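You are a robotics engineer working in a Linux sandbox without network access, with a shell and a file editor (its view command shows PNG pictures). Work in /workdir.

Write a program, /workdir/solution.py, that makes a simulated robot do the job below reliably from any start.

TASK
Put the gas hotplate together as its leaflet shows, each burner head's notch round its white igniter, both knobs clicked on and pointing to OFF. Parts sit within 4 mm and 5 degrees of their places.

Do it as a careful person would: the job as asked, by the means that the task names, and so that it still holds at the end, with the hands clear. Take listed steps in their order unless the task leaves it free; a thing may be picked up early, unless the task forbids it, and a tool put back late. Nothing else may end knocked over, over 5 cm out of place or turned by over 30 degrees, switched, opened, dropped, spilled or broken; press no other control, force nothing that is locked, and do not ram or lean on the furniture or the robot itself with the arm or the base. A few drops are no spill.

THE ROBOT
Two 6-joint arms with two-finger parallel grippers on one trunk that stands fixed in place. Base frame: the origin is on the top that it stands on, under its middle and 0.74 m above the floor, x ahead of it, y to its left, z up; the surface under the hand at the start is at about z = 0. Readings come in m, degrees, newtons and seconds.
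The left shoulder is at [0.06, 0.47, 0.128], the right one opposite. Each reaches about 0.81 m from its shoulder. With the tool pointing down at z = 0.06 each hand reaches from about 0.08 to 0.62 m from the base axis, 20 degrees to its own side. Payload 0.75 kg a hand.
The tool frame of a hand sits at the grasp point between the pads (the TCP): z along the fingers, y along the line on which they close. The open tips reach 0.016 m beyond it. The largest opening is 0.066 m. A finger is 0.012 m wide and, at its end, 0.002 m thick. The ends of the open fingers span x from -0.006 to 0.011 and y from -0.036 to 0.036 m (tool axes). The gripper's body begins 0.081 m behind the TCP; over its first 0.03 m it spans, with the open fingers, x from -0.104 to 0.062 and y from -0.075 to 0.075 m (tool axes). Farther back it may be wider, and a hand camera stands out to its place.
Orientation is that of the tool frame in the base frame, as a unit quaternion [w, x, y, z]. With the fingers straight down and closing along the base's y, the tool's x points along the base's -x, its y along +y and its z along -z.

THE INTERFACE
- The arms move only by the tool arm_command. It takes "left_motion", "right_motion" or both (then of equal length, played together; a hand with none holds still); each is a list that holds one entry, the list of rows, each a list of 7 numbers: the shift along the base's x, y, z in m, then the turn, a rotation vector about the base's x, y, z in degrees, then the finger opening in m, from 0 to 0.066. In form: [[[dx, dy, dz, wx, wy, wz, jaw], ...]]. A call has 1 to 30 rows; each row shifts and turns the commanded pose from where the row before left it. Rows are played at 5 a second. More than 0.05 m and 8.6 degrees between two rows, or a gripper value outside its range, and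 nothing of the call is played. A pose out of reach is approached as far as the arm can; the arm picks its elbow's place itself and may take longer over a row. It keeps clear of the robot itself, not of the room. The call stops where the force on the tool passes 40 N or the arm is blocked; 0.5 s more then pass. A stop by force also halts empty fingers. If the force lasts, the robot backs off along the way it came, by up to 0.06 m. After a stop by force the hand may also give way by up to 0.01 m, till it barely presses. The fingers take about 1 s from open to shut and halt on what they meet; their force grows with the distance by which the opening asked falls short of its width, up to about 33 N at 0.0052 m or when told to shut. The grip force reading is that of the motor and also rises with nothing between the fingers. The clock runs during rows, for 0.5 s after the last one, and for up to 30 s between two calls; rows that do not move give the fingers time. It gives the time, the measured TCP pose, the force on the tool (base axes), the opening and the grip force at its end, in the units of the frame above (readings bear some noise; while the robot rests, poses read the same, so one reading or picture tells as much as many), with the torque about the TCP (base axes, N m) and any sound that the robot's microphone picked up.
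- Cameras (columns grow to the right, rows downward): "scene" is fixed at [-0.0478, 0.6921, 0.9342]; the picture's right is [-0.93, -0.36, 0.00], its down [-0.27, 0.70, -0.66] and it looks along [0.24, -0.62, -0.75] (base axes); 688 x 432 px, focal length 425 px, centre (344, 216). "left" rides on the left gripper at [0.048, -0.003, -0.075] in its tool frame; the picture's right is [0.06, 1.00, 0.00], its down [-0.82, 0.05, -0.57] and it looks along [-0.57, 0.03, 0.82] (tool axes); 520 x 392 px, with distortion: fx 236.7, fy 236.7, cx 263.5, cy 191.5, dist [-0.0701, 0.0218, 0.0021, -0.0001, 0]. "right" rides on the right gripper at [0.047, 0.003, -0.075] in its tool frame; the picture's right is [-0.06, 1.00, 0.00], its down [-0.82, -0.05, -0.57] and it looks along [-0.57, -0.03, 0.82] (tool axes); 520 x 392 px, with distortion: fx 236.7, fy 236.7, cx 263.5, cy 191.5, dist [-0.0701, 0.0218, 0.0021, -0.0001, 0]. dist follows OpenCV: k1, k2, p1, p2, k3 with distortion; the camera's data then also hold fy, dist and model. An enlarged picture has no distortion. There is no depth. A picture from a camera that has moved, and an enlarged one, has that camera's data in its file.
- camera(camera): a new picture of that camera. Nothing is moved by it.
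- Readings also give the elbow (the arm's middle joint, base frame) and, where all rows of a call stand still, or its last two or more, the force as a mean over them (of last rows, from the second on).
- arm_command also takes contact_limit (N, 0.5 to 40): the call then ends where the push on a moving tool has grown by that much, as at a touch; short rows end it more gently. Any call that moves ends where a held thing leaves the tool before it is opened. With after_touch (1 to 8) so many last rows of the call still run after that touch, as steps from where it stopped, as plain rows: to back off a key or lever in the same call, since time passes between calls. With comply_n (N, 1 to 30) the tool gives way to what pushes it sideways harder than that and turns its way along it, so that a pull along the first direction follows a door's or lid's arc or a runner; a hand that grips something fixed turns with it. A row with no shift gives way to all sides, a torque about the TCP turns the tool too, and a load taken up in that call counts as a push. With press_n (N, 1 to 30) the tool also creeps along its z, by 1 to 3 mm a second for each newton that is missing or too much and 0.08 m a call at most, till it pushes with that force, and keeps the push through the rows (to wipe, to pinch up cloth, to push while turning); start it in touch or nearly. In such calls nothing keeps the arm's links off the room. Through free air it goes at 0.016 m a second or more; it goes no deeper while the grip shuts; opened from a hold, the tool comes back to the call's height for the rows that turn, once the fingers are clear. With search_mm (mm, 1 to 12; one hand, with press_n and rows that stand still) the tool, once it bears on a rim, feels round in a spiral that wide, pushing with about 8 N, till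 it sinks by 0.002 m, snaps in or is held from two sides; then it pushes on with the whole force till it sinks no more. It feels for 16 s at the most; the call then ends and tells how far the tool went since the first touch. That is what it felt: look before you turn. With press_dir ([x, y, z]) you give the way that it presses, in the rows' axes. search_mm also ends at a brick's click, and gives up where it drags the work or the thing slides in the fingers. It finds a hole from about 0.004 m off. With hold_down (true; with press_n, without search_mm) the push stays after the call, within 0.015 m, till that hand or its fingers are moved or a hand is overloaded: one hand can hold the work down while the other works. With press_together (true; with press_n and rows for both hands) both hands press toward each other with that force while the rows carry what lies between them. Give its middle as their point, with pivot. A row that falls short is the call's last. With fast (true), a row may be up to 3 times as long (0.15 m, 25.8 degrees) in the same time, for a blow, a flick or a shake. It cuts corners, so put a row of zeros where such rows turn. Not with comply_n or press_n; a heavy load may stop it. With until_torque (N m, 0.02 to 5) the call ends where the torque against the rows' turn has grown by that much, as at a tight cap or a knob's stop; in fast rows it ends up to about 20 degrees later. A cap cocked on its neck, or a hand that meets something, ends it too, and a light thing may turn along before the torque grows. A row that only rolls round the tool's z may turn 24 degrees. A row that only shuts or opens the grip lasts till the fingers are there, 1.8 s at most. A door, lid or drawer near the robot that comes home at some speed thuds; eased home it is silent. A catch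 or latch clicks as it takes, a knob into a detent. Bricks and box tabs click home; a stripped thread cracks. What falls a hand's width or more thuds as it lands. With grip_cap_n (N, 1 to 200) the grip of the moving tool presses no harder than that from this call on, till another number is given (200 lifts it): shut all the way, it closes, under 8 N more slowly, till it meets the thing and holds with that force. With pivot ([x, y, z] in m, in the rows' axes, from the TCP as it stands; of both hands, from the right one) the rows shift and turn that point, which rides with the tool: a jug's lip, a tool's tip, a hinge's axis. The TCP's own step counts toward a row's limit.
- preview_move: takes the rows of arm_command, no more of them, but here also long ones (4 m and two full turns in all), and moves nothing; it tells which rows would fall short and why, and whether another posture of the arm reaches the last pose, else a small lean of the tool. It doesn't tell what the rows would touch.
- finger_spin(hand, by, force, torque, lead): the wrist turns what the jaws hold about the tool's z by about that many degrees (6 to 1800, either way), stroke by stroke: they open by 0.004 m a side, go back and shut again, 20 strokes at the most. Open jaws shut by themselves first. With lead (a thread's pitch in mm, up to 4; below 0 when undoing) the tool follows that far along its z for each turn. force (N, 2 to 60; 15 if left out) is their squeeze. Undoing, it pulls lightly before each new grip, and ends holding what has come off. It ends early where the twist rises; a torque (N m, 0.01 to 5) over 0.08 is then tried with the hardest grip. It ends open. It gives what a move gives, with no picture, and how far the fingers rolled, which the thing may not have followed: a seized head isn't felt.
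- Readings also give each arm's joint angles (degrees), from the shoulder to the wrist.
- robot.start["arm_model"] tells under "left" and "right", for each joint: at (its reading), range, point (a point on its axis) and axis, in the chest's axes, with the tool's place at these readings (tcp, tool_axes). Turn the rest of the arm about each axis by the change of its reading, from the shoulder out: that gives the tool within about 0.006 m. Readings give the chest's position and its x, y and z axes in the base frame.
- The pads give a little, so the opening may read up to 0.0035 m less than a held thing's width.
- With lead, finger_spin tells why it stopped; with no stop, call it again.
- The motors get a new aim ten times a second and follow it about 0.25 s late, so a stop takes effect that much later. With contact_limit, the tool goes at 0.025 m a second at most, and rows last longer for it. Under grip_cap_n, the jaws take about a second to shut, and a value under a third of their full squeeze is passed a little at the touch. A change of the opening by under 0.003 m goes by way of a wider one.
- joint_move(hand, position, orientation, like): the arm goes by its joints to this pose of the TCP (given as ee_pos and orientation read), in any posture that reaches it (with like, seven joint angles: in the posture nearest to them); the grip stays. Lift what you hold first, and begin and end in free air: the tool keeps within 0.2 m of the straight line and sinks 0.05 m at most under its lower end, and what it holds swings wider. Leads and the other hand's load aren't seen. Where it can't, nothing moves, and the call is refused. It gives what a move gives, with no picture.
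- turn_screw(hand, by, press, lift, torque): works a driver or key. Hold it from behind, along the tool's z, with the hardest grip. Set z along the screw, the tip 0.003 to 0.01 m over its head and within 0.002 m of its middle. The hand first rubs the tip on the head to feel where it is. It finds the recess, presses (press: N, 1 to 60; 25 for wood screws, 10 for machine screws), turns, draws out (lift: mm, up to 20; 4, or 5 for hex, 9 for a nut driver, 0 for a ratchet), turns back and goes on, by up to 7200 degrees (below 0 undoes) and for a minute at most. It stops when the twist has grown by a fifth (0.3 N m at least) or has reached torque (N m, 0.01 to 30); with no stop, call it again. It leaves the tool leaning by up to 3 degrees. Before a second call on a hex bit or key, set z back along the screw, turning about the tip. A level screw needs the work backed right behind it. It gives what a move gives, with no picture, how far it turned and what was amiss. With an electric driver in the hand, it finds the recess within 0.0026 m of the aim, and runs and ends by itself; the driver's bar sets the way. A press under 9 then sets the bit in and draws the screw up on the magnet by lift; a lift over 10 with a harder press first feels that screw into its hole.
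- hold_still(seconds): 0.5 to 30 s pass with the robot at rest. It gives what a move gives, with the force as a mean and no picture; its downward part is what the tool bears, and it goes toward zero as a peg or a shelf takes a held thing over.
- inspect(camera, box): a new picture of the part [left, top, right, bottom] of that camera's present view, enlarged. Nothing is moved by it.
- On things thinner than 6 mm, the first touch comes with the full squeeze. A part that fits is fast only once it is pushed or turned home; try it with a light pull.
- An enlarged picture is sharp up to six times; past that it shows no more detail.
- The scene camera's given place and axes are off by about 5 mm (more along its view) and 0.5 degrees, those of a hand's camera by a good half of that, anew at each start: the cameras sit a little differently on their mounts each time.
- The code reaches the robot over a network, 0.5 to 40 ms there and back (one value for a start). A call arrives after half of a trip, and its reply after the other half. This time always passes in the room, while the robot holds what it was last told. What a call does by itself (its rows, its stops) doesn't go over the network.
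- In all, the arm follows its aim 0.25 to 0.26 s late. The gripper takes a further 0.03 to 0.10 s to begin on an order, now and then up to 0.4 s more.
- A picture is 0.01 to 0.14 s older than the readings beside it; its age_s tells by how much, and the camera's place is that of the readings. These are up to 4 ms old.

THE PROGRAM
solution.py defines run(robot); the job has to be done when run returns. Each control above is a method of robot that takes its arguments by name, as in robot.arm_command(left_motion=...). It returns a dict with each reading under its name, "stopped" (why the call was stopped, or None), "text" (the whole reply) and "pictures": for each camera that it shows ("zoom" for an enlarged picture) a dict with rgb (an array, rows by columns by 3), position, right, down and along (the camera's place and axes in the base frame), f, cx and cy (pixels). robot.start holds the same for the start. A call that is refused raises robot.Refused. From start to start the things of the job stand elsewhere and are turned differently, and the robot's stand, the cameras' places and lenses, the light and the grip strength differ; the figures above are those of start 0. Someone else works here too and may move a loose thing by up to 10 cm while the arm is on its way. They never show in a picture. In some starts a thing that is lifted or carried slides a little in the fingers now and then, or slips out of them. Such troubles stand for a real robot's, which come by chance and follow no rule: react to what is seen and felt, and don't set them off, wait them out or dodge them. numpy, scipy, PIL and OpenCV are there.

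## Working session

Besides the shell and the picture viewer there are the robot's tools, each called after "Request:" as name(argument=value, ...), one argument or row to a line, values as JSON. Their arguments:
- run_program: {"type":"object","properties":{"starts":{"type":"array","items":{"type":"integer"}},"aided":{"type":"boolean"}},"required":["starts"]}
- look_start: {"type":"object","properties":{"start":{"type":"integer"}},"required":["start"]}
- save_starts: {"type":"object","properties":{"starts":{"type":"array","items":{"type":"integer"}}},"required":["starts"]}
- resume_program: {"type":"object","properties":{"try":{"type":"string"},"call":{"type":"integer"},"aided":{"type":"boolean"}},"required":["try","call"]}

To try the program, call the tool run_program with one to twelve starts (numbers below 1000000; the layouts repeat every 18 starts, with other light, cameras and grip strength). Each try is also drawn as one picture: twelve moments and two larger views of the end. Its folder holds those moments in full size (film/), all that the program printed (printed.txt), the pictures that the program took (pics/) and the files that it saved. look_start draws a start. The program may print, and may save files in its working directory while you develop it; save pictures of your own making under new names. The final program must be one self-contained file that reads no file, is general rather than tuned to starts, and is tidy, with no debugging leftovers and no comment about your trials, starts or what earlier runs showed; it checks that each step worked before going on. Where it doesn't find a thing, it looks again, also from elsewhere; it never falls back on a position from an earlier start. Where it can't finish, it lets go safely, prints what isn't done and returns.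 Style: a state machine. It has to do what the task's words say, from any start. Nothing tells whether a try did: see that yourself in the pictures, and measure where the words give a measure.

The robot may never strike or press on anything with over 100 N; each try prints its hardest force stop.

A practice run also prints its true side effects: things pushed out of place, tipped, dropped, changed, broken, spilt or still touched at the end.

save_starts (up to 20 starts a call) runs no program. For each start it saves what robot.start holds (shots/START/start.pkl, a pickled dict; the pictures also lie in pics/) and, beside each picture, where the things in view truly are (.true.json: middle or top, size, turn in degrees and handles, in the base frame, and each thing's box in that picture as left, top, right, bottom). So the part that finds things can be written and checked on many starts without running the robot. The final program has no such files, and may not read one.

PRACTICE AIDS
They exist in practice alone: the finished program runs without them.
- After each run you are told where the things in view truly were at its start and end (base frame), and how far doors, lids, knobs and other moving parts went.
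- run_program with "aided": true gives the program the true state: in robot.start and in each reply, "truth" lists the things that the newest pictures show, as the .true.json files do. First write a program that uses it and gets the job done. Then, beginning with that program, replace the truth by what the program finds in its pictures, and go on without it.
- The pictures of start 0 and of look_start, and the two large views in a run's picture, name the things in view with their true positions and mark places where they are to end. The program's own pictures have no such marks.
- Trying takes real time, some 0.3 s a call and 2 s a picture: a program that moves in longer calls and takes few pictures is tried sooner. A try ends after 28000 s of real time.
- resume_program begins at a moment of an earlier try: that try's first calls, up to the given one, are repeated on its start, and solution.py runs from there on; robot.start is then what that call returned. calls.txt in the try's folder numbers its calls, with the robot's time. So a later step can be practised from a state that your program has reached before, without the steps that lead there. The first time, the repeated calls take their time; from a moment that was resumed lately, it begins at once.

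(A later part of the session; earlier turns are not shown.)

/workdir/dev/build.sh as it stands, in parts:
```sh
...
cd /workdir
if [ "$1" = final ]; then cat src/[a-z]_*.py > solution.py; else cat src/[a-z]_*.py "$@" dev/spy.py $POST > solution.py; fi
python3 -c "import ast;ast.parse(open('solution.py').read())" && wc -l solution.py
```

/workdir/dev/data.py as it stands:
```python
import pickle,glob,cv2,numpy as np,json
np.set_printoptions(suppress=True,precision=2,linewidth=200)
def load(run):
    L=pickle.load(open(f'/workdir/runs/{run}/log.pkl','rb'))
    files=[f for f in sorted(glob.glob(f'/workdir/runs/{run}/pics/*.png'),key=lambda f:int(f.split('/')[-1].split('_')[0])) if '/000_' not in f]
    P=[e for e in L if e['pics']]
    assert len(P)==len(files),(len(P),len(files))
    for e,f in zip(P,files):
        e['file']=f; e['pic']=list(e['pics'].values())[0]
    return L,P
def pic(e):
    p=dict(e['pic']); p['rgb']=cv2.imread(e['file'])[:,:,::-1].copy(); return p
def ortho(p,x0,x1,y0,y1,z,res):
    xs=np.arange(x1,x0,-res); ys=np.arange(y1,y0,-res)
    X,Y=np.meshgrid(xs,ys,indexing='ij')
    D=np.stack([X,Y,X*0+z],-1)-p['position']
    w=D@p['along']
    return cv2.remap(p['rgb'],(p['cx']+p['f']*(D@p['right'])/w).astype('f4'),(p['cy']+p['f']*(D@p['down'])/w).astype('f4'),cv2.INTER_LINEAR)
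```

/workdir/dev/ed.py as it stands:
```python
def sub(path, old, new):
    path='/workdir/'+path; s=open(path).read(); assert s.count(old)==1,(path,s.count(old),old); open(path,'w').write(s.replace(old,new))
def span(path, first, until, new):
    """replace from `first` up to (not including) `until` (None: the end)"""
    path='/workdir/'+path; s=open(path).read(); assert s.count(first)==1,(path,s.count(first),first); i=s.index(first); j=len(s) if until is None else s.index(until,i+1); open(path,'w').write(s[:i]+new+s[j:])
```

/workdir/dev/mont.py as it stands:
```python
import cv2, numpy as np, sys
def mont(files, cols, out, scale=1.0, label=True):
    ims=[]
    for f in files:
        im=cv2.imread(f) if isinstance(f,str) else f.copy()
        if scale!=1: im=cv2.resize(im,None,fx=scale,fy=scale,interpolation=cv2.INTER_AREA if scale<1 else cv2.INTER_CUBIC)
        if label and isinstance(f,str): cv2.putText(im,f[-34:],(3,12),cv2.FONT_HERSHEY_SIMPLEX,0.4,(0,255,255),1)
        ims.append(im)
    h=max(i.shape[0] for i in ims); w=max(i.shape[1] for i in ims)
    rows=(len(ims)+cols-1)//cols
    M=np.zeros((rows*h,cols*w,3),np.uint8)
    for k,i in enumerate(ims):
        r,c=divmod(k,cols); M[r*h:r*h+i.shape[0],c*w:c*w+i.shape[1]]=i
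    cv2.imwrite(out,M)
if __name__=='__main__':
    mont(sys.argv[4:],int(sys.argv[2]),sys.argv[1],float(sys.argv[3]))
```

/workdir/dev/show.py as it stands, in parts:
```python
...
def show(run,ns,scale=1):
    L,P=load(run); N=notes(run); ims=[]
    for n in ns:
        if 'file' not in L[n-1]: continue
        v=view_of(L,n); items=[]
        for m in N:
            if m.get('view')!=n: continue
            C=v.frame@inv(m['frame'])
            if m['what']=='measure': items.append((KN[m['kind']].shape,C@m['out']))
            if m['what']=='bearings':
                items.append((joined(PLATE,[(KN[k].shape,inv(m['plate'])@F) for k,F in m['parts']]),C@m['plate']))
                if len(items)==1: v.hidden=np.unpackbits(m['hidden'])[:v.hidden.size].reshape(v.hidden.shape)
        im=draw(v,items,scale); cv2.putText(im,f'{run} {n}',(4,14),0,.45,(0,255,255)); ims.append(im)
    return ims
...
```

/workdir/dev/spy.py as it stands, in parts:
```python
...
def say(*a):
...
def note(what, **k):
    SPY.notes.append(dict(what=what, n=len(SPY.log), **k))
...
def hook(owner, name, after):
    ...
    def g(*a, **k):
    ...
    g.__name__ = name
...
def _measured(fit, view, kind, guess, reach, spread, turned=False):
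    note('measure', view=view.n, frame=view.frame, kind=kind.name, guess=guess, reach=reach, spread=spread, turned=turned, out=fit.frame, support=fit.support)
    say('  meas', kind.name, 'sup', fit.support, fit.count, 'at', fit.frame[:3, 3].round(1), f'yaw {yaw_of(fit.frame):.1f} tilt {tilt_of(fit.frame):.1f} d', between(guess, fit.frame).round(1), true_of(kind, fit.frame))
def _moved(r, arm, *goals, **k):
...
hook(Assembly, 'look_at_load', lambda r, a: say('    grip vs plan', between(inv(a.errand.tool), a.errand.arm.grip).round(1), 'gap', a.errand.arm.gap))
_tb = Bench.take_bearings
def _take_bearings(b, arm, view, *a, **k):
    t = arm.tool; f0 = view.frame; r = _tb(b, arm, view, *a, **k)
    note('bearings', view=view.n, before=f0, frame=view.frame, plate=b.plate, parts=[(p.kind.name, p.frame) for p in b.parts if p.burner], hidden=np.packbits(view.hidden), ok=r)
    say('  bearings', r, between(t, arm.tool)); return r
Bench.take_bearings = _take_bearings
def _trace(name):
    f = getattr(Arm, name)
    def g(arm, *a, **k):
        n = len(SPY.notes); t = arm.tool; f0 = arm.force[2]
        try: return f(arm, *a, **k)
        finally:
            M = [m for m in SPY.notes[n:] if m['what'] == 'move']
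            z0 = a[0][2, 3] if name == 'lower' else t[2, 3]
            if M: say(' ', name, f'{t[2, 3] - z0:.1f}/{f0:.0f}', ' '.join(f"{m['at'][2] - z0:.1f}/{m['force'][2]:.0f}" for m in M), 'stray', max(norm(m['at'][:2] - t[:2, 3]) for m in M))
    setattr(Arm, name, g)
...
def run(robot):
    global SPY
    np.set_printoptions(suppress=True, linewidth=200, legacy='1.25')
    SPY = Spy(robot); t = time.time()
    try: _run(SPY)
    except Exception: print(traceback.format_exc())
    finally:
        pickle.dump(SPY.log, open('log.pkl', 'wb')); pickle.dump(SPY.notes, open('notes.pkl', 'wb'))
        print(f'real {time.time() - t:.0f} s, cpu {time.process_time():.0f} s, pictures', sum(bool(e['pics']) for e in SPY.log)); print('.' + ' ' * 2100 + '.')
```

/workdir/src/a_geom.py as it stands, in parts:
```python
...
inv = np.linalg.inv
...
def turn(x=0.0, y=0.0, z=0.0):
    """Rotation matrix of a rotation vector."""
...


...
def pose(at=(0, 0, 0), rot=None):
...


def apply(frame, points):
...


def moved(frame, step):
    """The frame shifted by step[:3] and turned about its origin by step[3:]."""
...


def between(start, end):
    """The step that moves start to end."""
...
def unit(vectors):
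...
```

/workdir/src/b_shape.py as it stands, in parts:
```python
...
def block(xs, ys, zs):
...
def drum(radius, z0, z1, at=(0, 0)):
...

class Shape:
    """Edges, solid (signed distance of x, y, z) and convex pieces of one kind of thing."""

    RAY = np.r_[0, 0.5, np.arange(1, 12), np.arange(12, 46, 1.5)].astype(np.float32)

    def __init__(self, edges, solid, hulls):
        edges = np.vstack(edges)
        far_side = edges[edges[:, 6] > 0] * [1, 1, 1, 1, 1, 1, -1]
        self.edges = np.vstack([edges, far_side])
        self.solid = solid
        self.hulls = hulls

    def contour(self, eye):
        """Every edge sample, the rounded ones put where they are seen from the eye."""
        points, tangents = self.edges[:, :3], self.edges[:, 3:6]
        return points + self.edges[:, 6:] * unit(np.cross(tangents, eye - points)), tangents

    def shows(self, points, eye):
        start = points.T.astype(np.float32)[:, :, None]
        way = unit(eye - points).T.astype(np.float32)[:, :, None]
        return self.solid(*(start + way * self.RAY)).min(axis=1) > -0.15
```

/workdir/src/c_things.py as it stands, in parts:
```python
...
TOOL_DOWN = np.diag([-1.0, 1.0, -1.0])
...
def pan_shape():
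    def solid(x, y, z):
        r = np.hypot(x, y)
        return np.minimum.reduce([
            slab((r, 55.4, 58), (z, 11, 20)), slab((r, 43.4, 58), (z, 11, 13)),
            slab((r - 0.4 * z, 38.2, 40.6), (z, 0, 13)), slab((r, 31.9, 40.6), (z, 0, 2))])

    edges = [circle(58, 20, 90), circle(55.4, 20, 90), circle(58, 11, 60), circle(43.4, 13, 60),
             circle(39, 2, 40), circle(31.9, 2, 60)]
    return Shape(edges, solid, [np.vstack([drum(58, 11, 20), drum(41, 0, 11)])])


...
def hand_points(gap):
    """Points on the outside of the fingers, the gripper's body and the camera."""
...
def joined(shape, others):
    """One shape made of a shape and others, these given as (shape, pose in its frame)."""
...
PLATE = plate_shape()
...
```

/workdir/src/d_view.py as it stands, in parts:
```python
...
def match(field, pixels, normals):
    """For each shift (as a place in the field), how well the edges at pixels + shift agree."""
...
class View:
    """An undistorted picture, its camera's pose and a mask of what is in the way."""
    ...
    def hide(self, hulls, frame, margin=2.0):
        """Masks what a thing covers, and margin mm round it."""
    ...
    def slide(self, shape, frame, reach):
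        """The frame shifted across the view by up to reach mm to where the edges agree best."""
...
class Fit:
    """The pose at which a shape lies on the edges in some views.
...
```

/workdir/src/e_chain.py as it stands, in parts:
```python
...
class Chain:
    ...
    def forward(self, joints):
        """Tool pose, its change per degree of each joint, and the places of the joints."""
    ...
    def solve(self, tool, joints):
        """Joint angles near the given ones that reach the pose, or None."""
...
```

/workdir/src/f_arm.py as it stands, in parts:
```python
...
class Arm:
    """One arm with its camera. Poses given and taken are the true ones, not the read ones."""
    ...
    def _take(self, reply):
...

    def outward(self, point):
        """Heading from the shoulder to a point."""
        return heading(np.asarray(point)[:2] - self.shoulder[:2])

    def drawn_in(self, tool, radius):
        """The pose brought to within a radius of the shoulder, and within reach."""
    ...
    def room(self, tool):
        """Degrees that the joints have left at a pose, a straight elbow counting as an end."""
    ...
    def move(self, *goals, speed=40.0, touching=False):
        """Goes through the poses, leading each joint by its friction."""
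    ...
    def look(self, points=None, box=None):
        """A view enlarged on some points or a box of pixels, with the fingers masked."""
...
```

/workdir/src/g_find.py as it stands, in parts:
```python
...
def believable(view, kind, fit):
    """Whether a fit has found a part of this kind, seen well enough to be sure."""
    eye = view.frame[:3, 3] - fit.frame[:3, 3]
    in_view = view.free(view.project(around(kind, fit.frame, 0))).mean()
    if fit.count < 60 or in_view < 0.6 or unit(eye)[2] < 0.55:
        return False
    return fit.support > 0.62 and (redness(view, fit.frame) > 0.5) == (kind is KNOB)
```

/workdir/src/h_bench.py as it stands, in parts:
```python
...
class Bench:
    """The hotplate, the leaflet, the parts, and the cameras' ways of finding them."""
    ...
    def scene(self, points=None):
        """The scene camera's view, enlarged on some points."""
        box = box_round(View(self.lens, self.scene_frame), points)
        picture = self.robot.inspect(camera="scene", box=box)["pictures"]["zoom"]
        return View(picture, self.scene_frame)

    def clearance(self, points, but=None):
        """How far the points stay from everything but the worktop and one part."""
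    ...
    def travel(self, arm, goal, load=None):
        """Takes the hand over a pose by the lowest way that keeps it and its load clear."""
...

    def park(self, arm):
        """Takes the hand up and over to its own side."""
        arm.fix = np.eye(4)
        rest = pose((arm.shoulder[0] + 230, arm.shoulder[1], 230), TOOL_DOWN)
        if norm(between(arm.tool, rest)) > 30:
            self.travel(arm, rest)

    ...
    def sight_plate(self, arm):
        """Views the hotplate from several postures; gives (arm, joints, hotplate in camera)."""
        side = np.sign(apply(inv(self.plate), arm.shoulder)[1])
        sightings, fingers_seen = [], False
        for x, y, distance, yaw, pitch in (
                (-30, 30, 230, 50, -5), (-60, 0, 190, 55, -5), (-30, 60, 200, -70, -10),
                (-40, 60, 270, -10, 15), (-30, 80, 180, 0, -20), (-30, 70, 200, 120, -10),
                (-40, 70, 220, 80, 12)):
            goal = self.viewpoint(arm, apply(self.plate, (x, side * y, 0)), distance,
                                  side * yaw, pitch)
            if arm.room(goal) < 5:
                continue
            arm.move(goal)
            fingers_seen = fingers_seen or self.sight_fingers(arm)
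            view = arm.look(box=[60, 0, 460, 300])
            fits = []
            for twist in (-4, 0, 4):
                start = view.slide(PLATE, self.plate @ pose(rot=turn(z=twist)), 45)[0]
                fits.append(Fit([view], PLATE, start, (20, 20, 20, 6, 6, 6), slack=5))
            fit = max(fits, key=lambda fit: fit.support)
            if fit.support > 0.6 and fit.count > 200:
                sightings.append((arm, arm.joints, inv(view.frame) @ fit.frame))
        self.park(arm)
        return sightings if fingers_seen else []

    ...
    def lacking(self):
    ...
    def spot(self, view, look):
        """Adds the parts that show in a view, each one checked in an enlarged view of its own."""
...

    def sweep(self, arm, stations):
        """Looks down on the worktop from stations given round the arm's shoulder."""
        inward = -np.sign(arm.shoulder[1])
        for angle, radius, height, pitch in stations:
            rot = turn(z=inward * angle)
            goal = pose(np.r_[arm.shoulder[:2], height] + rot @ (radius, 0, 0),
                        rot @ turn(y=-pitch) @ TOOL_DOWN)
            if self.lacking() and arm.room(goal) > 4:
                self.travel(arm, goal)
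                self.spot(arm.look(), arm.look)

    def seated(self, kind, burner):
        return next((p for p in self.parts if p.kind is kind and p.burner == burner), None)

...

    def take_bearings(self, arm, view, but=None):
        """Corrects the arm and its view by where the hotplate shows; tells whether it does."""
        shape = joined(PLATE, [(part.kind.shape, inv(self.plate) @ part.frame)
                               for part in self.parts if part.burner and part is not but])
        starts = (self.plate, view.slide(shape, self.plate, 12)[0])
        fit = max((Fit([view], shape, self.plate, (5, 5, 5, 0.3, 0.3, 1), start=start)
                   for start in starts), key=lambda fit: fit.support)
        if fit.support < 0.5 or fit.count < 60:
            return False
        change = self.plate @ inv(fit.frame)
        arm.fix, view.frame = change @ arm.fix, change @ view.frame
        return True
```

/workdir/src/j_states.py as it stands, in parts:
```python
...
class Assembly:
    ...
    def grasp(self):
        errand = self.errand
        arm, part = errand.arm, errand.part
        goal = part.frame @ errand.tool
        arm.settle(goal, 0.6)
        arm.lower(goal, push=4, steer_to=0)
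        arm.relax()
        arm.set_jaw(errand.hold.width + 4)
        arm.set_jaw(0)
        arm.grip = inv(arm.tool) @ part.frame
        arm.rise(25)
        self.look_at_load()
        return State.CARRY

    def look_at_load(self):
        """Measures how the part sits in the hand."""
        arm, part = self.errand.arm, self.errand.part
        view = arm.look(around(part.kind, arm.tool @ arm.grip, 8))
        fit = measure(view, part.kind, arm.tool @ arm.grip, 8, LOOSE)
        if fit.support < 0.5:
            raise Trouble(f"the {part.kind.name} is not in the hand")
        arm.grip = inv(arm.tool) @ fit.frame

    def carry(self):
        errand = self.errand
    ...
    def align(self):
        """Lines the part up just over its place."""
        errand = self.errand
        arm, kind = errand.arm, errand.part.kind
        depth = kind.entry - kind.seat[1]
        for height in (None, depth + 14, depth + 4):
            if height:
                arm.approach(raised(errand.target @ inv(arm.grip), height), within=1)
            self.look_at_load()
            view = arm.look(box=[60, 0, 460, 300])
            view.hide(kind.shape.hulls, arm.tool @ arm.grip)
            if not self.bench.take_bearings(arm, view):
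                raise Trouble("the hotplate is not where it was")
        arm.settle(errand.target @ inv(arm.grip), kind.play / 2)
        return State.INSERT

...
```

View /workdir/pics/m1.png

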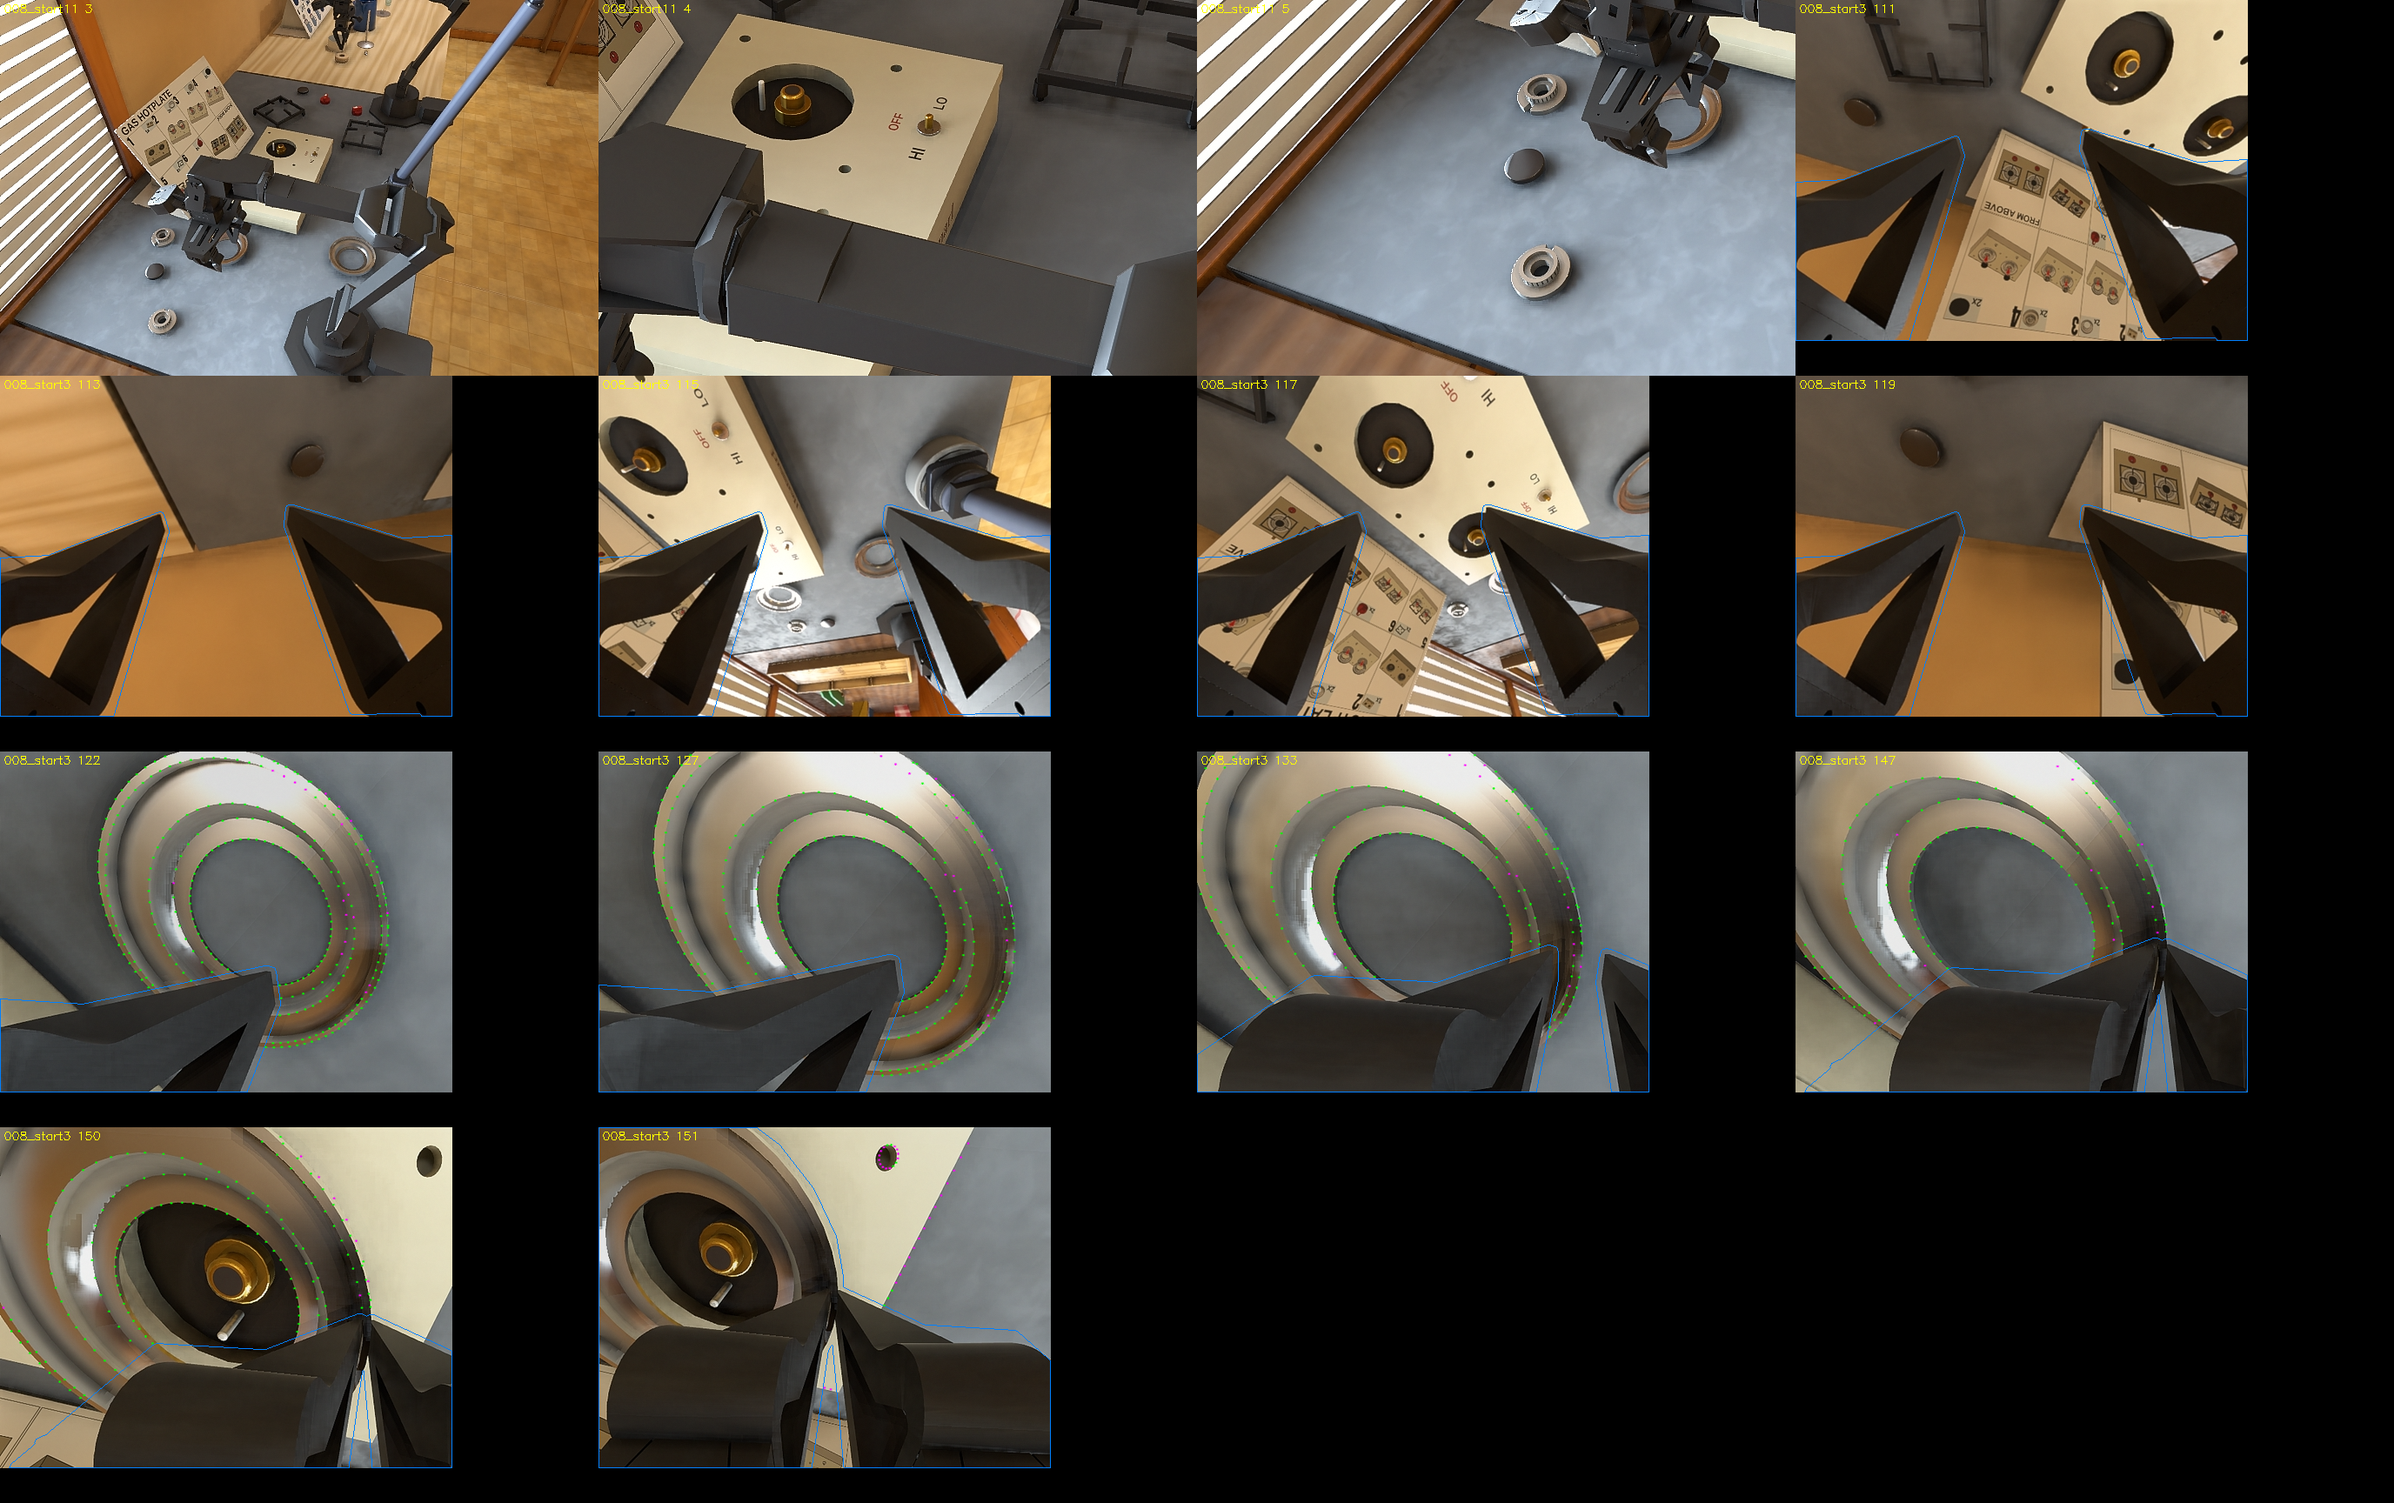

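```bash
cd /workdir/dev && python3 - <<'EOF'
from ed import *
sub('src/b_shape.py','''class Shape:''','''def ring(section):
    """Convex pieces of a ring whose section is given as (radius, z) corners."""
    corners = np.array([(radius, 0, z) for radius, z in section], float)
    return [np.vstack([corners @ turn(z=angle + step) for step in (0, 10, 20)])
            for angle in range(0, 360, 20)]


class Shape:''')
sub('src/c_things.py','[np.vstack([drum(58, 11, 20), drum(41, 0, 11)])]','ring([(32, 0), (32, 2), (41, 0), (58, 11), (58, 20), (55, 20)])')
A='src/f_arm.py'
sub(A,'''    def outward(self''','''    def hulls(self):
        """Boxes round the arm's links, for masking it in pictures."""
        tool, _, joints = self.chain.forward(self.joints)
        knots, cube = [joints[0], joints[2], joints[4], tool[:3, 3]], block(*[(-45, 45)] * 3)
        return [np.vstack([a + cube, b + cube]) for a, b in zip(knots, knots[1:])]

    def outward(self''')
B='src/h_bench.py'
sub(B,'''        return View(picture, self.scene_frame)
''','''        view = View(picture, self.scene_frame)
        for arm in self.arms:
            view.hide(arm.hulls(), np.eye(4))
        return view
''')
sub(B,'''        rest = pose((arm.shoulder[0] + 230, arm.shoulder[1], 230), TOOL_DOWN)
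''','''        rest = self.station(arm, -25, 250, 190, 0)
''')
sub(B,'''    def park(self''','''    @staticmethod
    def station(arm, angle, radius, height, pitch):
        """A pose given round the arm's shoulder, the angle counting toward the other arm."""
        rot = turn(z=-np.sign(arm.shoulder[1]) * angle)
        return pose(np.r_[arm.shoulder[:2], height] + rot @ (radius, 0, 0),
                    rot @ turn(y=-pitch) @ TOOL_DOWN)

    def park(self''')
span(B,'    def sweep','    def seated','''    def sweep(self, arm, stations):
        """Looks down on the worktop from some stations, as long as a part is lacking."""
        for station in stations:
            if self.lacking():
                self.travel(arm, self.station(arm, *station))
                self.spot(arm.look(), arm.look)

''')
sub(B,'''            if arm.room(goal) < 5:
                continue
            arm.move(goal)
''','''            goal = arm.drawn_in(goal, np.inf)
            if arm.room(goal) < 2 or self.clearance(apply(goal, hand_points(arm.OPEN))) < 35:
                continue
            self.travel(arm, goal)
''')
span(B,'    def take_bearings',None,'''    def take_bearings(self, arm, views):
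        """Corrects the arm by where the hotplate shows in its views; tells whether it does."""
        shape = joined(PLATE, [(part.kind.shape, inv(self.plate) @ part.frame)
                               for part in self.parts if part.burner])
        starts = (self.plate, views[0].slide(shape, self.plate, 12)[0])
        fit = max((Fit(views, shape, self.plate, (5, 5, 5, 0.1, 0.1, 0.5), start=start)
                   for start in starts), key=lambda fit: fit.support)
        if fit.support < 0.5 or fit.count < 60:
            return False
        arm.fix = self.plate @ inv(fit.frame) @ arm.fix
        return True


''')
sub('src/g_find.py','if fit.count < 60 or in_view < 0.6 or','if fit.count < (60 if in_view > 0.6 else 200) or')
S='src/j_states.py'
sub(S,'''        arm.grip = inv(arm.tool) @ fit.frame
''','''        arm.grip = inv(arm.tool) @ fit.frame
        return view
''')
sub(S,'''            self.look_at_load()
            view = arm.look(box=[60, 0, 460, 300])
            view.hide(kind.shape.hulls, arm.tool @ arm.grip)
            if not self.bench.take_bearings(arm, view):''','''            views = [arm.look(), self.look_at_load()]
            for view in views:
                view.hide(kind.shape.hulls, arm.tool @ arm.grip, margin=1)
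            if not self.bench.take_bearings(arm, views):''')
sub(S,'self.bench.take_bearings(arm, view)\n','self.bench.take_bearings(arm, [view])\n')
span('dev/spy.py','_tb = ','def _trace','''_tb = Bench.take_bearings
FITS = []
hook(Fit, '__init__', lambda r, f, *a, **k: FITS.append(f))
def _take_bearings(b, arm, views, *a, **k):
    t = arm.tool; FITS.clear(); r = _tb(b, arm, views, *a, **k); f = max(FITS, key=lambda f: f.support)
    for view in views: note('bearings', view=view.n, frame=view.frame, out=f.frame, plate=b.plate, parts=[(p.kind.name, p.frame) for p in b.parts if p.burner], hidden=np.packbits(view.hidden), ok=r)
    say('  bearings', r, 'sup', f.support, f.count, between(t, arm.tool)); return r
Bench.take_bearings = _take_bearings
''')
sub('dev/show.py',"C@m['plate']))","C@m['out']))")
sub('dev/spy.py',"    say('  meas'","    if not turned or fit.support > .45: say('  meas'")
sub('dev/spy.py',"print('.' + ' ' * 2100 + '.')","print('.' + ' ' * 2500 + '.')")
EOF
cd .. && dev/build.sh
```

```text
1678 solution.py
```

Request:
run_program(
  starts=[3,11],
  aided=true,
)

```text
start 3: the program ran to its end; ended at 734 s after 535 calls; force stops 0; side effects: none; picture: runs/009_start3/film.png
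truly, at the start (base frame, m): drip pan middle [0.388, 0.223, 0.01], turned 125.0 degrees; burner head middle [0.411, 0.388, 0.01], turned -156.0 degrees; burner cap middle [0.309, 0.396, 0.008], turned -76.0 degrees; small grate middle [0.443, -0.369, 0.021], turned -67.0 degrees; drip pan middle [0.113, 0.158, 0.01], turned -72.0 degrees; burner head middle [0.572, 0.253, 0.01], turned 88.0 degrees; burner cap middle [0.611, -0.448, 0.008], turned -171.0 degrees; small grate middle [0.08, -0.31, 0.021], turned -84.0 degrees; red knob middle [0.283, -0.489, 0.014], turned 102.0 degrees; red knob middle [0.437, -0.548, 0.014], turned -55.0 degrees; gas hotplate middle [0.348, -0.065, 0.039], turned -90.0 degrees; hotplate leaflet middle [0.642, -0.032, 0.133], turned -92.0 degrees
truly, at the end (base frame, m): drip pan middle [0.37, 0.021, 0.063], turned 170.0 degrees; burner head middle [0.411, 0.388, 0.01], turned -156.0 degrees; burner cap middle [0.309, 0.396, 0.008], turned -76.0 degrees; small grate middle [0.443, -0.369, 0.021], turned -67.0 degrees; drip pan middle [0.376, 0.022, 0.075], turned 28.0 degrees; burner head middle [0.572, 0.253, 0.01], turned 88.0 degrees; burner cap middle [0.611, -0.448, 0.008], turned -171.0 degrees; small grate middle [0.08, -0.31, 0.021], turned -84.0 degrees; red knob middle [0.283, -0.489, 0.014], turned 102.0 degrees; red knob middle [0.437, -0.548, 0.014], turned -55.0 degrees; linen tray middle [0.375, 0.82, 0.023], turned 0.0 degrees; coffee filter ring middle [0.355, -0.895, 0.013], turned -90.0 degrees
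                                                                                                                                                                                                                                                                                                                                                                                                                                                                                                                                                                                                                                                                                                                                                                                                                                                                                                                                                                                                                                                                                                                                                                                                                                                                                                                                                                                                                                                                                                                                                                                                                                                                                                                                                                                                                                                                                                                                                                                                                                                                                                                                                                                                                                                                                                                                                                                                                                                                                                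                                                                                                  .

start 11: the program ran to its end; ended at 749 s after 532 calls; force stops 0; side effects: none; picture: runs/009_start11/film.png
truly, at the start (base frame, m): drip pan middle [0.393, 0.312, 0.01], turned -111.0 degrees; burner head middle [0.565, 0.33, 0.01], turned -7.0 degrees; burner cap middle [0.525, 0.432, 0.008], turned 67.0 degrees; small grate middle [0.47, -0.305, 0.021], turned 152.0 degrees; drip pan middle [0.077, 0.241, 0.01], turned -106.0 degrees; burner head middle [0.438, 0.539, 0.01], turned -169.0 degrees; burner cap middle [0.437, -0.488, 0.008], turned -74.0 degrees; small grate middle [0.145, -0.256, 0.021], turned -179.0 degrees; red knob middle [0.335, -0.447, 0.014], turned 178.0 degrees; red knob middle [0.204, -0.409, 0.014], turned -56.0 degrees; gas hotplate middle [0.348, 0.035, 0.039], turned -90.0 degrees; hotplate leaflet middle [0.618, 0.038, 0.133], turned -93.0 degrees
truly, at the end (base frame, m): drip pan middle [0.37, 0.122, 0.063], turned -141.0 degrees; burner head middle [0.37, -0.053, 0.072], turned -90.0 degrees; burner cap middle [0.525, 0.432, 0.008], turned 67.0 degrees; small grate middle [0.47, -0.305, 0.021], turned 152.0 degrees; drip pan middle [0.37, -0.054, 0.063], turned -4.0 degrees; burner head middle [0.36, 0.124, 0.077], turned -87.0 degrees; burner cap middle [0.437, -0.488, 0.008], turned -74.0 degrees; small grate middle [0.145, -0.256, 0.021], turned -179.0 degrees; red knob middle [0.335, -0.447, 0.014], turned 178.0 degrees; red knob middle [0.204, -0.409, 0.014], turned -56.0 degrees; coffee filter ring middle [0.355, -0.795, 0.013], turned -90.0 degrees; coffee basket middle [0.405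, -0.915, 0.023], turned -90.0 degrees; linen tray middle [0.375, 0.92, 0.023], turned 0.0 degrees; pump stem middle [0.285, -0.985, 0.08], turned -90.0 degrees
                                                                                                                                                                                                                                                                                                                                                                                                                                                                                                                                                                                                                                                                                                                                                                                                                                                                                                                                                                                                                                                                                                                                                                                                                                                                                                                                                                                                                                                                                                                                                                                                                                                                                                                                                                                                                                                                                                                                                                                                                                                                                                                                                                                                                                                                                                                               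                                                                                                                                                                                                                                                                   .
```

```bash
cd /workdir; cat > dev/p.sh <<'EOF'
#!/bin/bash
# p.sh run from to : compact print of calls from..to
awk -v a=${2:-0} -v b=${3:-99999} '{ if (match($0,/^\[[0-9]+/)) n=substr($0,2,RLENGTH-1)+0; if (n>=a && n<=b) print }' /workdir/runs/$1/printed.txt | sed -E 's/ [0-9]+s\]/]/; s/ +/ /g; s/\[ /[/g; s/ \]/]/g; s/burner (head|cap)/\1/; s/drip //; s/truth off/T/' | cut -c1-${W:-210}
EOF
chmod +x dev/p.sh; dev/p.sh 009_start3 | grep -A200 CHOOSE | grep -v -E "meas|GRASP|CARRY|CHOOSE" | head -42; echo; dev/p.sh 009_start11 | grep -E "APPROACH|off target|REPLY|:|real|calib"
```

```text
[102] APPROACH pan left burner 1 from [396. 220. 1.] to [374. 21. 51.] cost 3.21 lean 0 yaws 150 -166
[124] lower 7.8/1 3.6/2 -1.1/2 stray 1.66
[132] rise 0.0/0 1.5/-2 3.8/-3 10.2/-4 21.7/-4 25.8/-4 stray 0.58
[133] grip vs plan [3.3 1.1 -0.2 -0.5 -0.9 -0.1] gap 2.4
[135] ALIGN
[137] grip vs plan [3.5 1.1 -0. -0.5 -0.9 -0.1] gap 2.4
[137] bearings True sup 0.88 250 [-0.46 0.31 -0.58 0.03 0.05 -0.25]
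[142] grip vs plan [3.4 1.1 0. -0.5 -0.9 -0.1] gap 2.4
[142] bearings True sup 0.89 249 [0.04 0.24 0.01 -0.02 0.02 -0.01]
[146] grip vs plan [3.4 1. 0. -0.5 -0.9 -0.1] gap 2.4
[146] bearings True sup 0.87 237 [-0. -0.46 -0.08 -0.09 0. -0.02]
[147] miss [-0.38 -0.41 -28.92 -1.42 -1.12 0.13] gap 2.4
[147] INSERT
[152] lower 34.4/1 30.6/1 26.0/2 19.7/1 14.7/6 14.3/12 stray 9.9
[159] rise 0.0/4 1.5/-3 3.2/-5 8.1/-5 16.5/-5 30.9/-4 38.8/-3 stray 2.27
[159] miss [7.24 -9.3 -46.13 -2.8 -2.18 0.06] gap 2.4
[159] ALIGN
[161] grip vs plan [3.1 1. 0.1 -0.4 -2.3 -0.1] gap 2.4
[161] bearings True sup 0.89 252 [-0.34 0.38 0.53 0.04 -0. 0.16]
[166] grip vs plan [3.1 1. 0. -0.3 -2.3 -0.1] gap 2.4
[166] bearings True sup 0.88 252 [0.36 -0.05 -0.64 0.05 0.02 -0.14]
[171] grip vs plan [3.1 1. 0. -0.3 -2.3 -0.1] gap 2.4
[171] bearings True sup 0.87 238 [0.07 -0.28 0.21 -0.08 0.01 -0.02]
[171] miss [-0.25 -0.06 -30.67 0.5 0.5 -0.2] gap 2.4
[171] INSERT
[176] lower 34.1/1 29.8/1 25.3/1 19.5/1 14.6/6 14.0/14 stray 9.45
[183] rise 0.0/4 1.1/-4 4.5/-5 9.0/-5 17.6/-4 33.4/-4 38.3/-3 stray 2.4
[183] miss [7.06 -8.65 -47.58 -0.66 -0.76 -0.32] gap 2.2
[183] ALIGN
[185] grip vs plan [3.4 1.1 -0.1 -0.3 -2.3 -0.1] gap 2.2
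[185] bearings True sup 0.89 257 [-0.48 0.41 0.28 0.06 0.04 0.21]
[191] grip vs plan [3.4 1.1 -0.1 -0.2 -2.2 -0.1] gap 2.2
[191] bearings True sup 0.87 243 [0.38 -0.37 -0.37 0. -0.01 -0.17]
[196] grip vs plan [3.4 1. -0.1 -0.2 -2.1 -0.1] gap 2.2
[196] bearings True sup 0.86 220 [0.21 0.12 0.07 -0.09 0. -0.06]
[196] miss [0.24 -0.26 -28.52 1.72 1.59 0.01] gap 2.2
[196] INSERT
[200] lower 30.7/0 25.1/1 20.3/1 15.1/2 13.6/11 stray 9.44
[200] miss [5.56 -8.52 -10.49 0.88 0.51 -0.57] gap 2.2
[200] RELEASE
[207] rise 0.0/2 2.9/-2 7.4/-3 16.1/-3 31.1/-3 stray 2.0
[207] VERIFY

[50] calib 14 miss 0.45 plate [370.36 36.24 62. 0. 0. 0.35] (array([-0.7, -0. , 0.2, 0.8, 0.7, 0.2]), array([1.3, -0.5, 2.1, -0.2, 0.1, 0.2])) (array([-0.5, -0. , 0.7, 1.3, -0.6, -2.8]), array([0.2, -3. , -2. ,
[99] APPROACH pan left burner 1 from [391. 314. -1.] to [370. 124. 51.] cost 3.07 lean 0 yaws 165 135
[155] off target [0.2 -1.2 -0.4 0.1 -0.2 1.4] seated 1
[155] APPROACH pan left burner -1 from [76. 240. -2.] to [371. -52. 51.] cost 3.73 lean 0 yaws 105 -150
[223] off target [0.2 -1.7 -0.1 0.1 0.2 -0.1] seated -1
[223] APPROACH head left burner 1 from [437. 541. -5.] to [370. 124. 60.] cost 2.26 lean 0 yaws -78 0
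[345] off target [-4.1 2.4 15.3 -3.1 -6.3 -0.3] seated 0
[345] APPROACH head left burner 1 from [366. 127. 75.] to [370. 124. 60.] cost 2.47 lean 0 yaws 0 0
[401] APPROACH head left burner 0 from [567. 331. -5.] to [138. 10. 0.] cost 4.66 lean 0 yaws -82 90
[450] off target [-1. 8.4 -2.8 0. 0. 0.5] seated 0
[450] APPROACH head right burner -1 from [137. 18. -3.] to [371. -52. 60.] cost 2.40 lean 0 yaws -89 15
[530] off target [-0.2 -0.8 -0.1 0.1 -0.1 1.6] seated -1
real 615 s, cpu 77 s, pictures 151
```

```bash
cd /workdir/dev && cat > steps.py <<'EOF'
from core import *
import sys
run,a,b=sys.argv[1],int(sys.argv[2]),int(sys.argv[3])
L,P=load(run)
class R: start=pickle.load(open(f"../shots/{int(run.split('start')[1])%18}/start.pkl",'rb'))
for side in['left','right']:
    arm=Arm(R,side)
    for e in L[:b]:
        if e['call']=='arm_command' and side+'_motion' in e['args']:
            prev=arm.joints; t0=cmd=arm.tool
            for r in e['args'][side+'_motion'][0]: cmd=moved(cmd,np.r_[np.array(r[:3])*1000,r[3:6]])
            arm._take(e); qc=arm.chain.solve(cmd,arm.joints)
            if e['n']>=a: print(e['n'],side[0],len(e['args'][side+'_motion'][0]),'cmd',None if qc is None else (qc-prev).round(2),'dq',(arm.joints-prev).round(2),'d',between(t0,arm.tool)[:3].round(1),'F',arm.force.round(1),f'{arm.gap:.1f}')
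EOF
python3 steps.py 009_start3 134 160 | sed -E 's/ +/ /g'
```

```text
134 l 6 cmd [ 0.04 -5.19 -7.06 -0.02 12.34 0.05] dq [-0.03 -4.84 -7.62 0.04 12.25 -0.1 ] d [ 0.3 -1.4 72.9] F [-0. -0.1 -3.2] 2.4
135 l 18 cmd [ 22.22 17.49 -23.5 2.22 6.45 66.72] dq [ 22.87 17.31 -25.9 -0.21 8.87 67.73] d [ -49.6 -186.1 -7.1] F [-4.5 6.1 -2.2] 2.4
138 l 3 cmd [-0.26 -0.01 0.03 0.82 0.44 -0.59] dq [-0.01 0.07 -0.11 0.66 0.07 -0.28] d [-1.5 -1.6 0.2] F [-0.4 0.4 0.2] 2.4
139 l 3 cmd [-0.15 -0.03 0.02 0.34 0.44 0.11] dq [-0.05 -0.18 0.3 0.32 0.22 -0.07] d [-1.8 1. 0.2] F [-2.9 3. -1.1] 2.4
140 l 3 cmd [-0.13 -0.02 0.01 0.12 0.01 0.11] dq [ 0.01 0.05 -0.07 -0.05 0.1 0.25] d [ 0. 0.1 -0.1] F [ 0.2 -0.3 0.2] 2.4
143 l 4 cmd [-0.08 0.13 1.42 0.13 -1.11 -0.35] dq [-0.24 0.05 1.12 0.42 -0.74 -0.24] d [-0.8 1.8 -6. ] F [ 1.1 -2.1 1.5] 2.4
144 l 3 cmd [ 0.06 -0. 0. -0.29 -0.48 0.15] dq [ 0. 0.12 0.06 -0.26 -0.62 -0.02] d [ 1.9 -0.8 -1.6] F [-0.4 0.2 0.5] 2.4
147 l 3 cmd [ 0.08 0. -0. 0.07 -0. 0.19] dq [ 0. -0.05 0.17 0. -0.11 -0.01] d [-0.2 0.2 -0.4] F [ 1.7 -1.6 1.1] 2.4
148 l 4 cmd [ 0.05 0.04 1.06 0.02 -0.43 0.09] dq [-0.01 -0.05 0.83 0.01 -0.13 0.41] d [-1.9 2.3 -3.7] F [ 1.3 -1.1 1.3] 2.4
149 l 4 cmd [-0. 0.05 0.84 -0. -0.31 -0.02] dq [ 0.03 0.05 0.81 -0.08 -0.51 -0.04] d [-1.1 1.3 -4.6] F [ 1.6 -1.4 1.7] 2.4
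150 l 4 cmd [-0. 0.05 0.83 -0. -0.52 -0.02] dq [-0.02 -0.04 1.3 0.02 -0.85 -0.02] d [-1.7 2.1 -6.2] F [ 2.1 -2. 1.3] 2.4
151 l 4 cmd [-0. 0.06 1.31 -0. -0.85 -0.02] dq [-0.02 0.08 0.84 0.02 -0.51 0.01] d [-1.2 1.6 -4.9] F [ 2.5 -2.1 5.6] 2.4
152 l 4 cmd [-0. 0.06 0.86 -0. -0.52 -0.02] dq [-0.01 -0.18 0.39 -0.02 -0.37 0.09] d [-0.1 0.4 -0.5] F [ 5.2 -4.4 12.4] 2.5
153 l 3 cmd [-0.1 -1.35 -0.28 -0.13 0.19 -0.07] dq [-0. -0.07 0.12 0.05 -0.15 -0.04] d [-0.1 -0.1 0. ] F [ 5.1 -6.2 3.8] 2.5
154 l 4 cmd [ 0. -1.11 -0.57 -0. 0.56 0.02] dq [-0.05 -0.22 0.08 -0.03 -0.01 0.09] d [0.3 0.5 1.5] F [ 4.1 -5.2 -2.8] 2.4
155 l 3 cmd [ 0.07 -0.06 -0.72 0.05 0.91 -0.18] dq [-0.02 0.04 -0.38 0.02 0.51 -0.09] d [0. 0.1 1.7] F [ 4.5 -4.6 -4.9] 2.4
156 l 3 cmd [ 0.08 -0.24 -0.67 0. 0.87 0.09] dq [-0.02 0.02 -0.97 -0.09 1.28 0.34] d [0.2 0.4 4.9] F [ 3.2 -2.2 -5.4] 2.5
157 l 3 cmd [ 0.1 -0.56 -0.74 0.08 0.96 -0.3 ] dq [-0.02 -0.3 -1.12 -0.03 1.43 -0.22] d [0.2 0.2 8.4] F [ 3.4 -1.8 -5. ] 2.5
158 l 3 cmd [ 0.12 -0.74 -1.57 0.11 1.96 -0.04] dq [ 0.4 -0.63 -1.71 -0.02 2.35 -0.5 ] d [-3.2 -1.3 14.4] F [ 0. 0.5 -3.6] 2.4
159 l 3 cmd [-0.45 -0.23 -1.09 0.15 1.19 0.63] dq [-0.16 -0.25 -1.1 0.12 1.15 0.2 ] d [1. 0.3 7.9] F [-0.2 0.2 -3.5] 2.4
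```

```bash
cd /workdir/dev && cat > sag.py <<'EOF'
from core import *
import sys
D=[];k=0
for run in sys.argv[1:]:
  L,P=load(run)
  class R: start=pickle.load(open(f"../shots/{int(run.split('start')[1])%18}/start.pkl",'rb'))
  for side in['left','right']:
    arm=Arm(R,side); cmd=arm.tool; way=np.zeros(6); qc=arm.joints
    for e in L:
        if e['call']=='arm_command' and side+'_motion' in e['args']:
            if e['stopped']: break
            q0=arm.joints
            for r in e['args'][side+'_motion'][0]:
                cmd=moved(cmd,np.r_[np.array(r[:3])*1000,r[3:6]])
            arm._take(e); dq=arm.joints-q0
            way=np.where(abs(dq)>.7,np.sign(dq),np.nan)
            T,J,p=arm.chain.forward(arm.joints); u=unit((p[4]-p[1])*[1,1,0])
            h=np.array([(p[2]-p[1])@u,(p[4]-p[2])@u,(T[:3,3]-p[4])@u,300*np.cos(np.radians(arm.joints[5])),300*np.sin(np.radians(arm.joints[5]))])/300
            if abs(arm.force[2])<7 and arm.gap>14: D.append((k,cmd,T,J,h,way,arm.joints,arm.chain,abs(dq)>6))
    k+=1
def res(x,out=False):
    o=x[:6*k].reshape(k,6); S=x[6*k:6*k+30].reshape(6,5); F=x[-12:].reshape(2,6); r=[]
    for i,cmd,T,J,h,way,q,ch,big in D:
        lag=S@h+np.where(big,F[0],F[1])*np.nan_to_num(way)
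        C=pose(cmd[:3,3]+o[i,:3],cmd[:3,:3]@turn(*o[i,3:]))
        r.append(np.linalg.solve(J,between(T,C))-lag)
    r=np.array(r)
    return r if out else np.r_[(r/[.2,.3,.3,.2,.3,.3]).ravel(),S.ravel()/np.array([.001,3,3,.3,1,.001]).repeat(5)]
x=np.zeros(6*k+42)
for it in range(2):
    r0=res(x); A=np.array([(res(x+1e-3*e)-r0)/1e-3 for e in np.eye(len(x))]).T; w=1/np.sqrt(1+(r0/3)**2) if it else np.ones(len(r0)); x-=np.linalg.lstsq(A*w[:,None],r0*w)[0]
print(len(D));print(x[:6*k].reshape(k,6));print(x[6*k:6*k+30].reshape(6,5));print(x[-12:].reshape(2,6));r=res(x,1);print(r.std(0)); print(np.array([d[3]@a for d,a in zip(D,r)]).std(0))
EOF
python3 sag.py 007_start0 007_start2 007_start17 009_start3 009_start11
```

```text
618
[[-0.63  0.25  9.5   0.91 -0.94 -0.  ]
 [-0.66 -0.53  6.83 -0.84 -0.71 -0.  ]
 [-1.22  1.76 10.05  1.09 -0.76  0.18]
 [-0.43 -1.02  6.78 -0.8  -0.79 -0.04]
 [-0.59  1.5   6.04  0.72 -0.79  0.02]
 [-0.66 -1.34 10.43 -1.11 -0.72  0.05]
 [-1.65  0.64 11.57  1.15 -0.95  0.11]
 [-0.66  0.39  5.28  0.04 -0.96 -0.09]
 [ 0.3  -0.46  8.15  0.89 -0.74 -0.06]
 [-1.09 -1.07  8.99 -0.92 -0.76  0.06]]
[[ 0.    0.   -0.    0.    0.  ]
 [-0.72 -0.69 -1.21  0.07 -0.01]
 [ 0.22 -0.41  0.89 -0.06 -0.02]
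 [ 0.03  0.01  0.04 -0.02 -0.01]
 [-0.21  0.1  -1.33  0.    0.02]
 [-0.   -0.   -0.    0.    0.  ]]
[[0.17 0.77 0.49 0.15 0.09 0.18]
 [0.11 1.11 0.29 0.08 0.16 0.05]]
[0.15 0.66 0.33 0.13 0.28 0.21]
[1.12 1.16 5.46 0.52 0.45 0.17]
```

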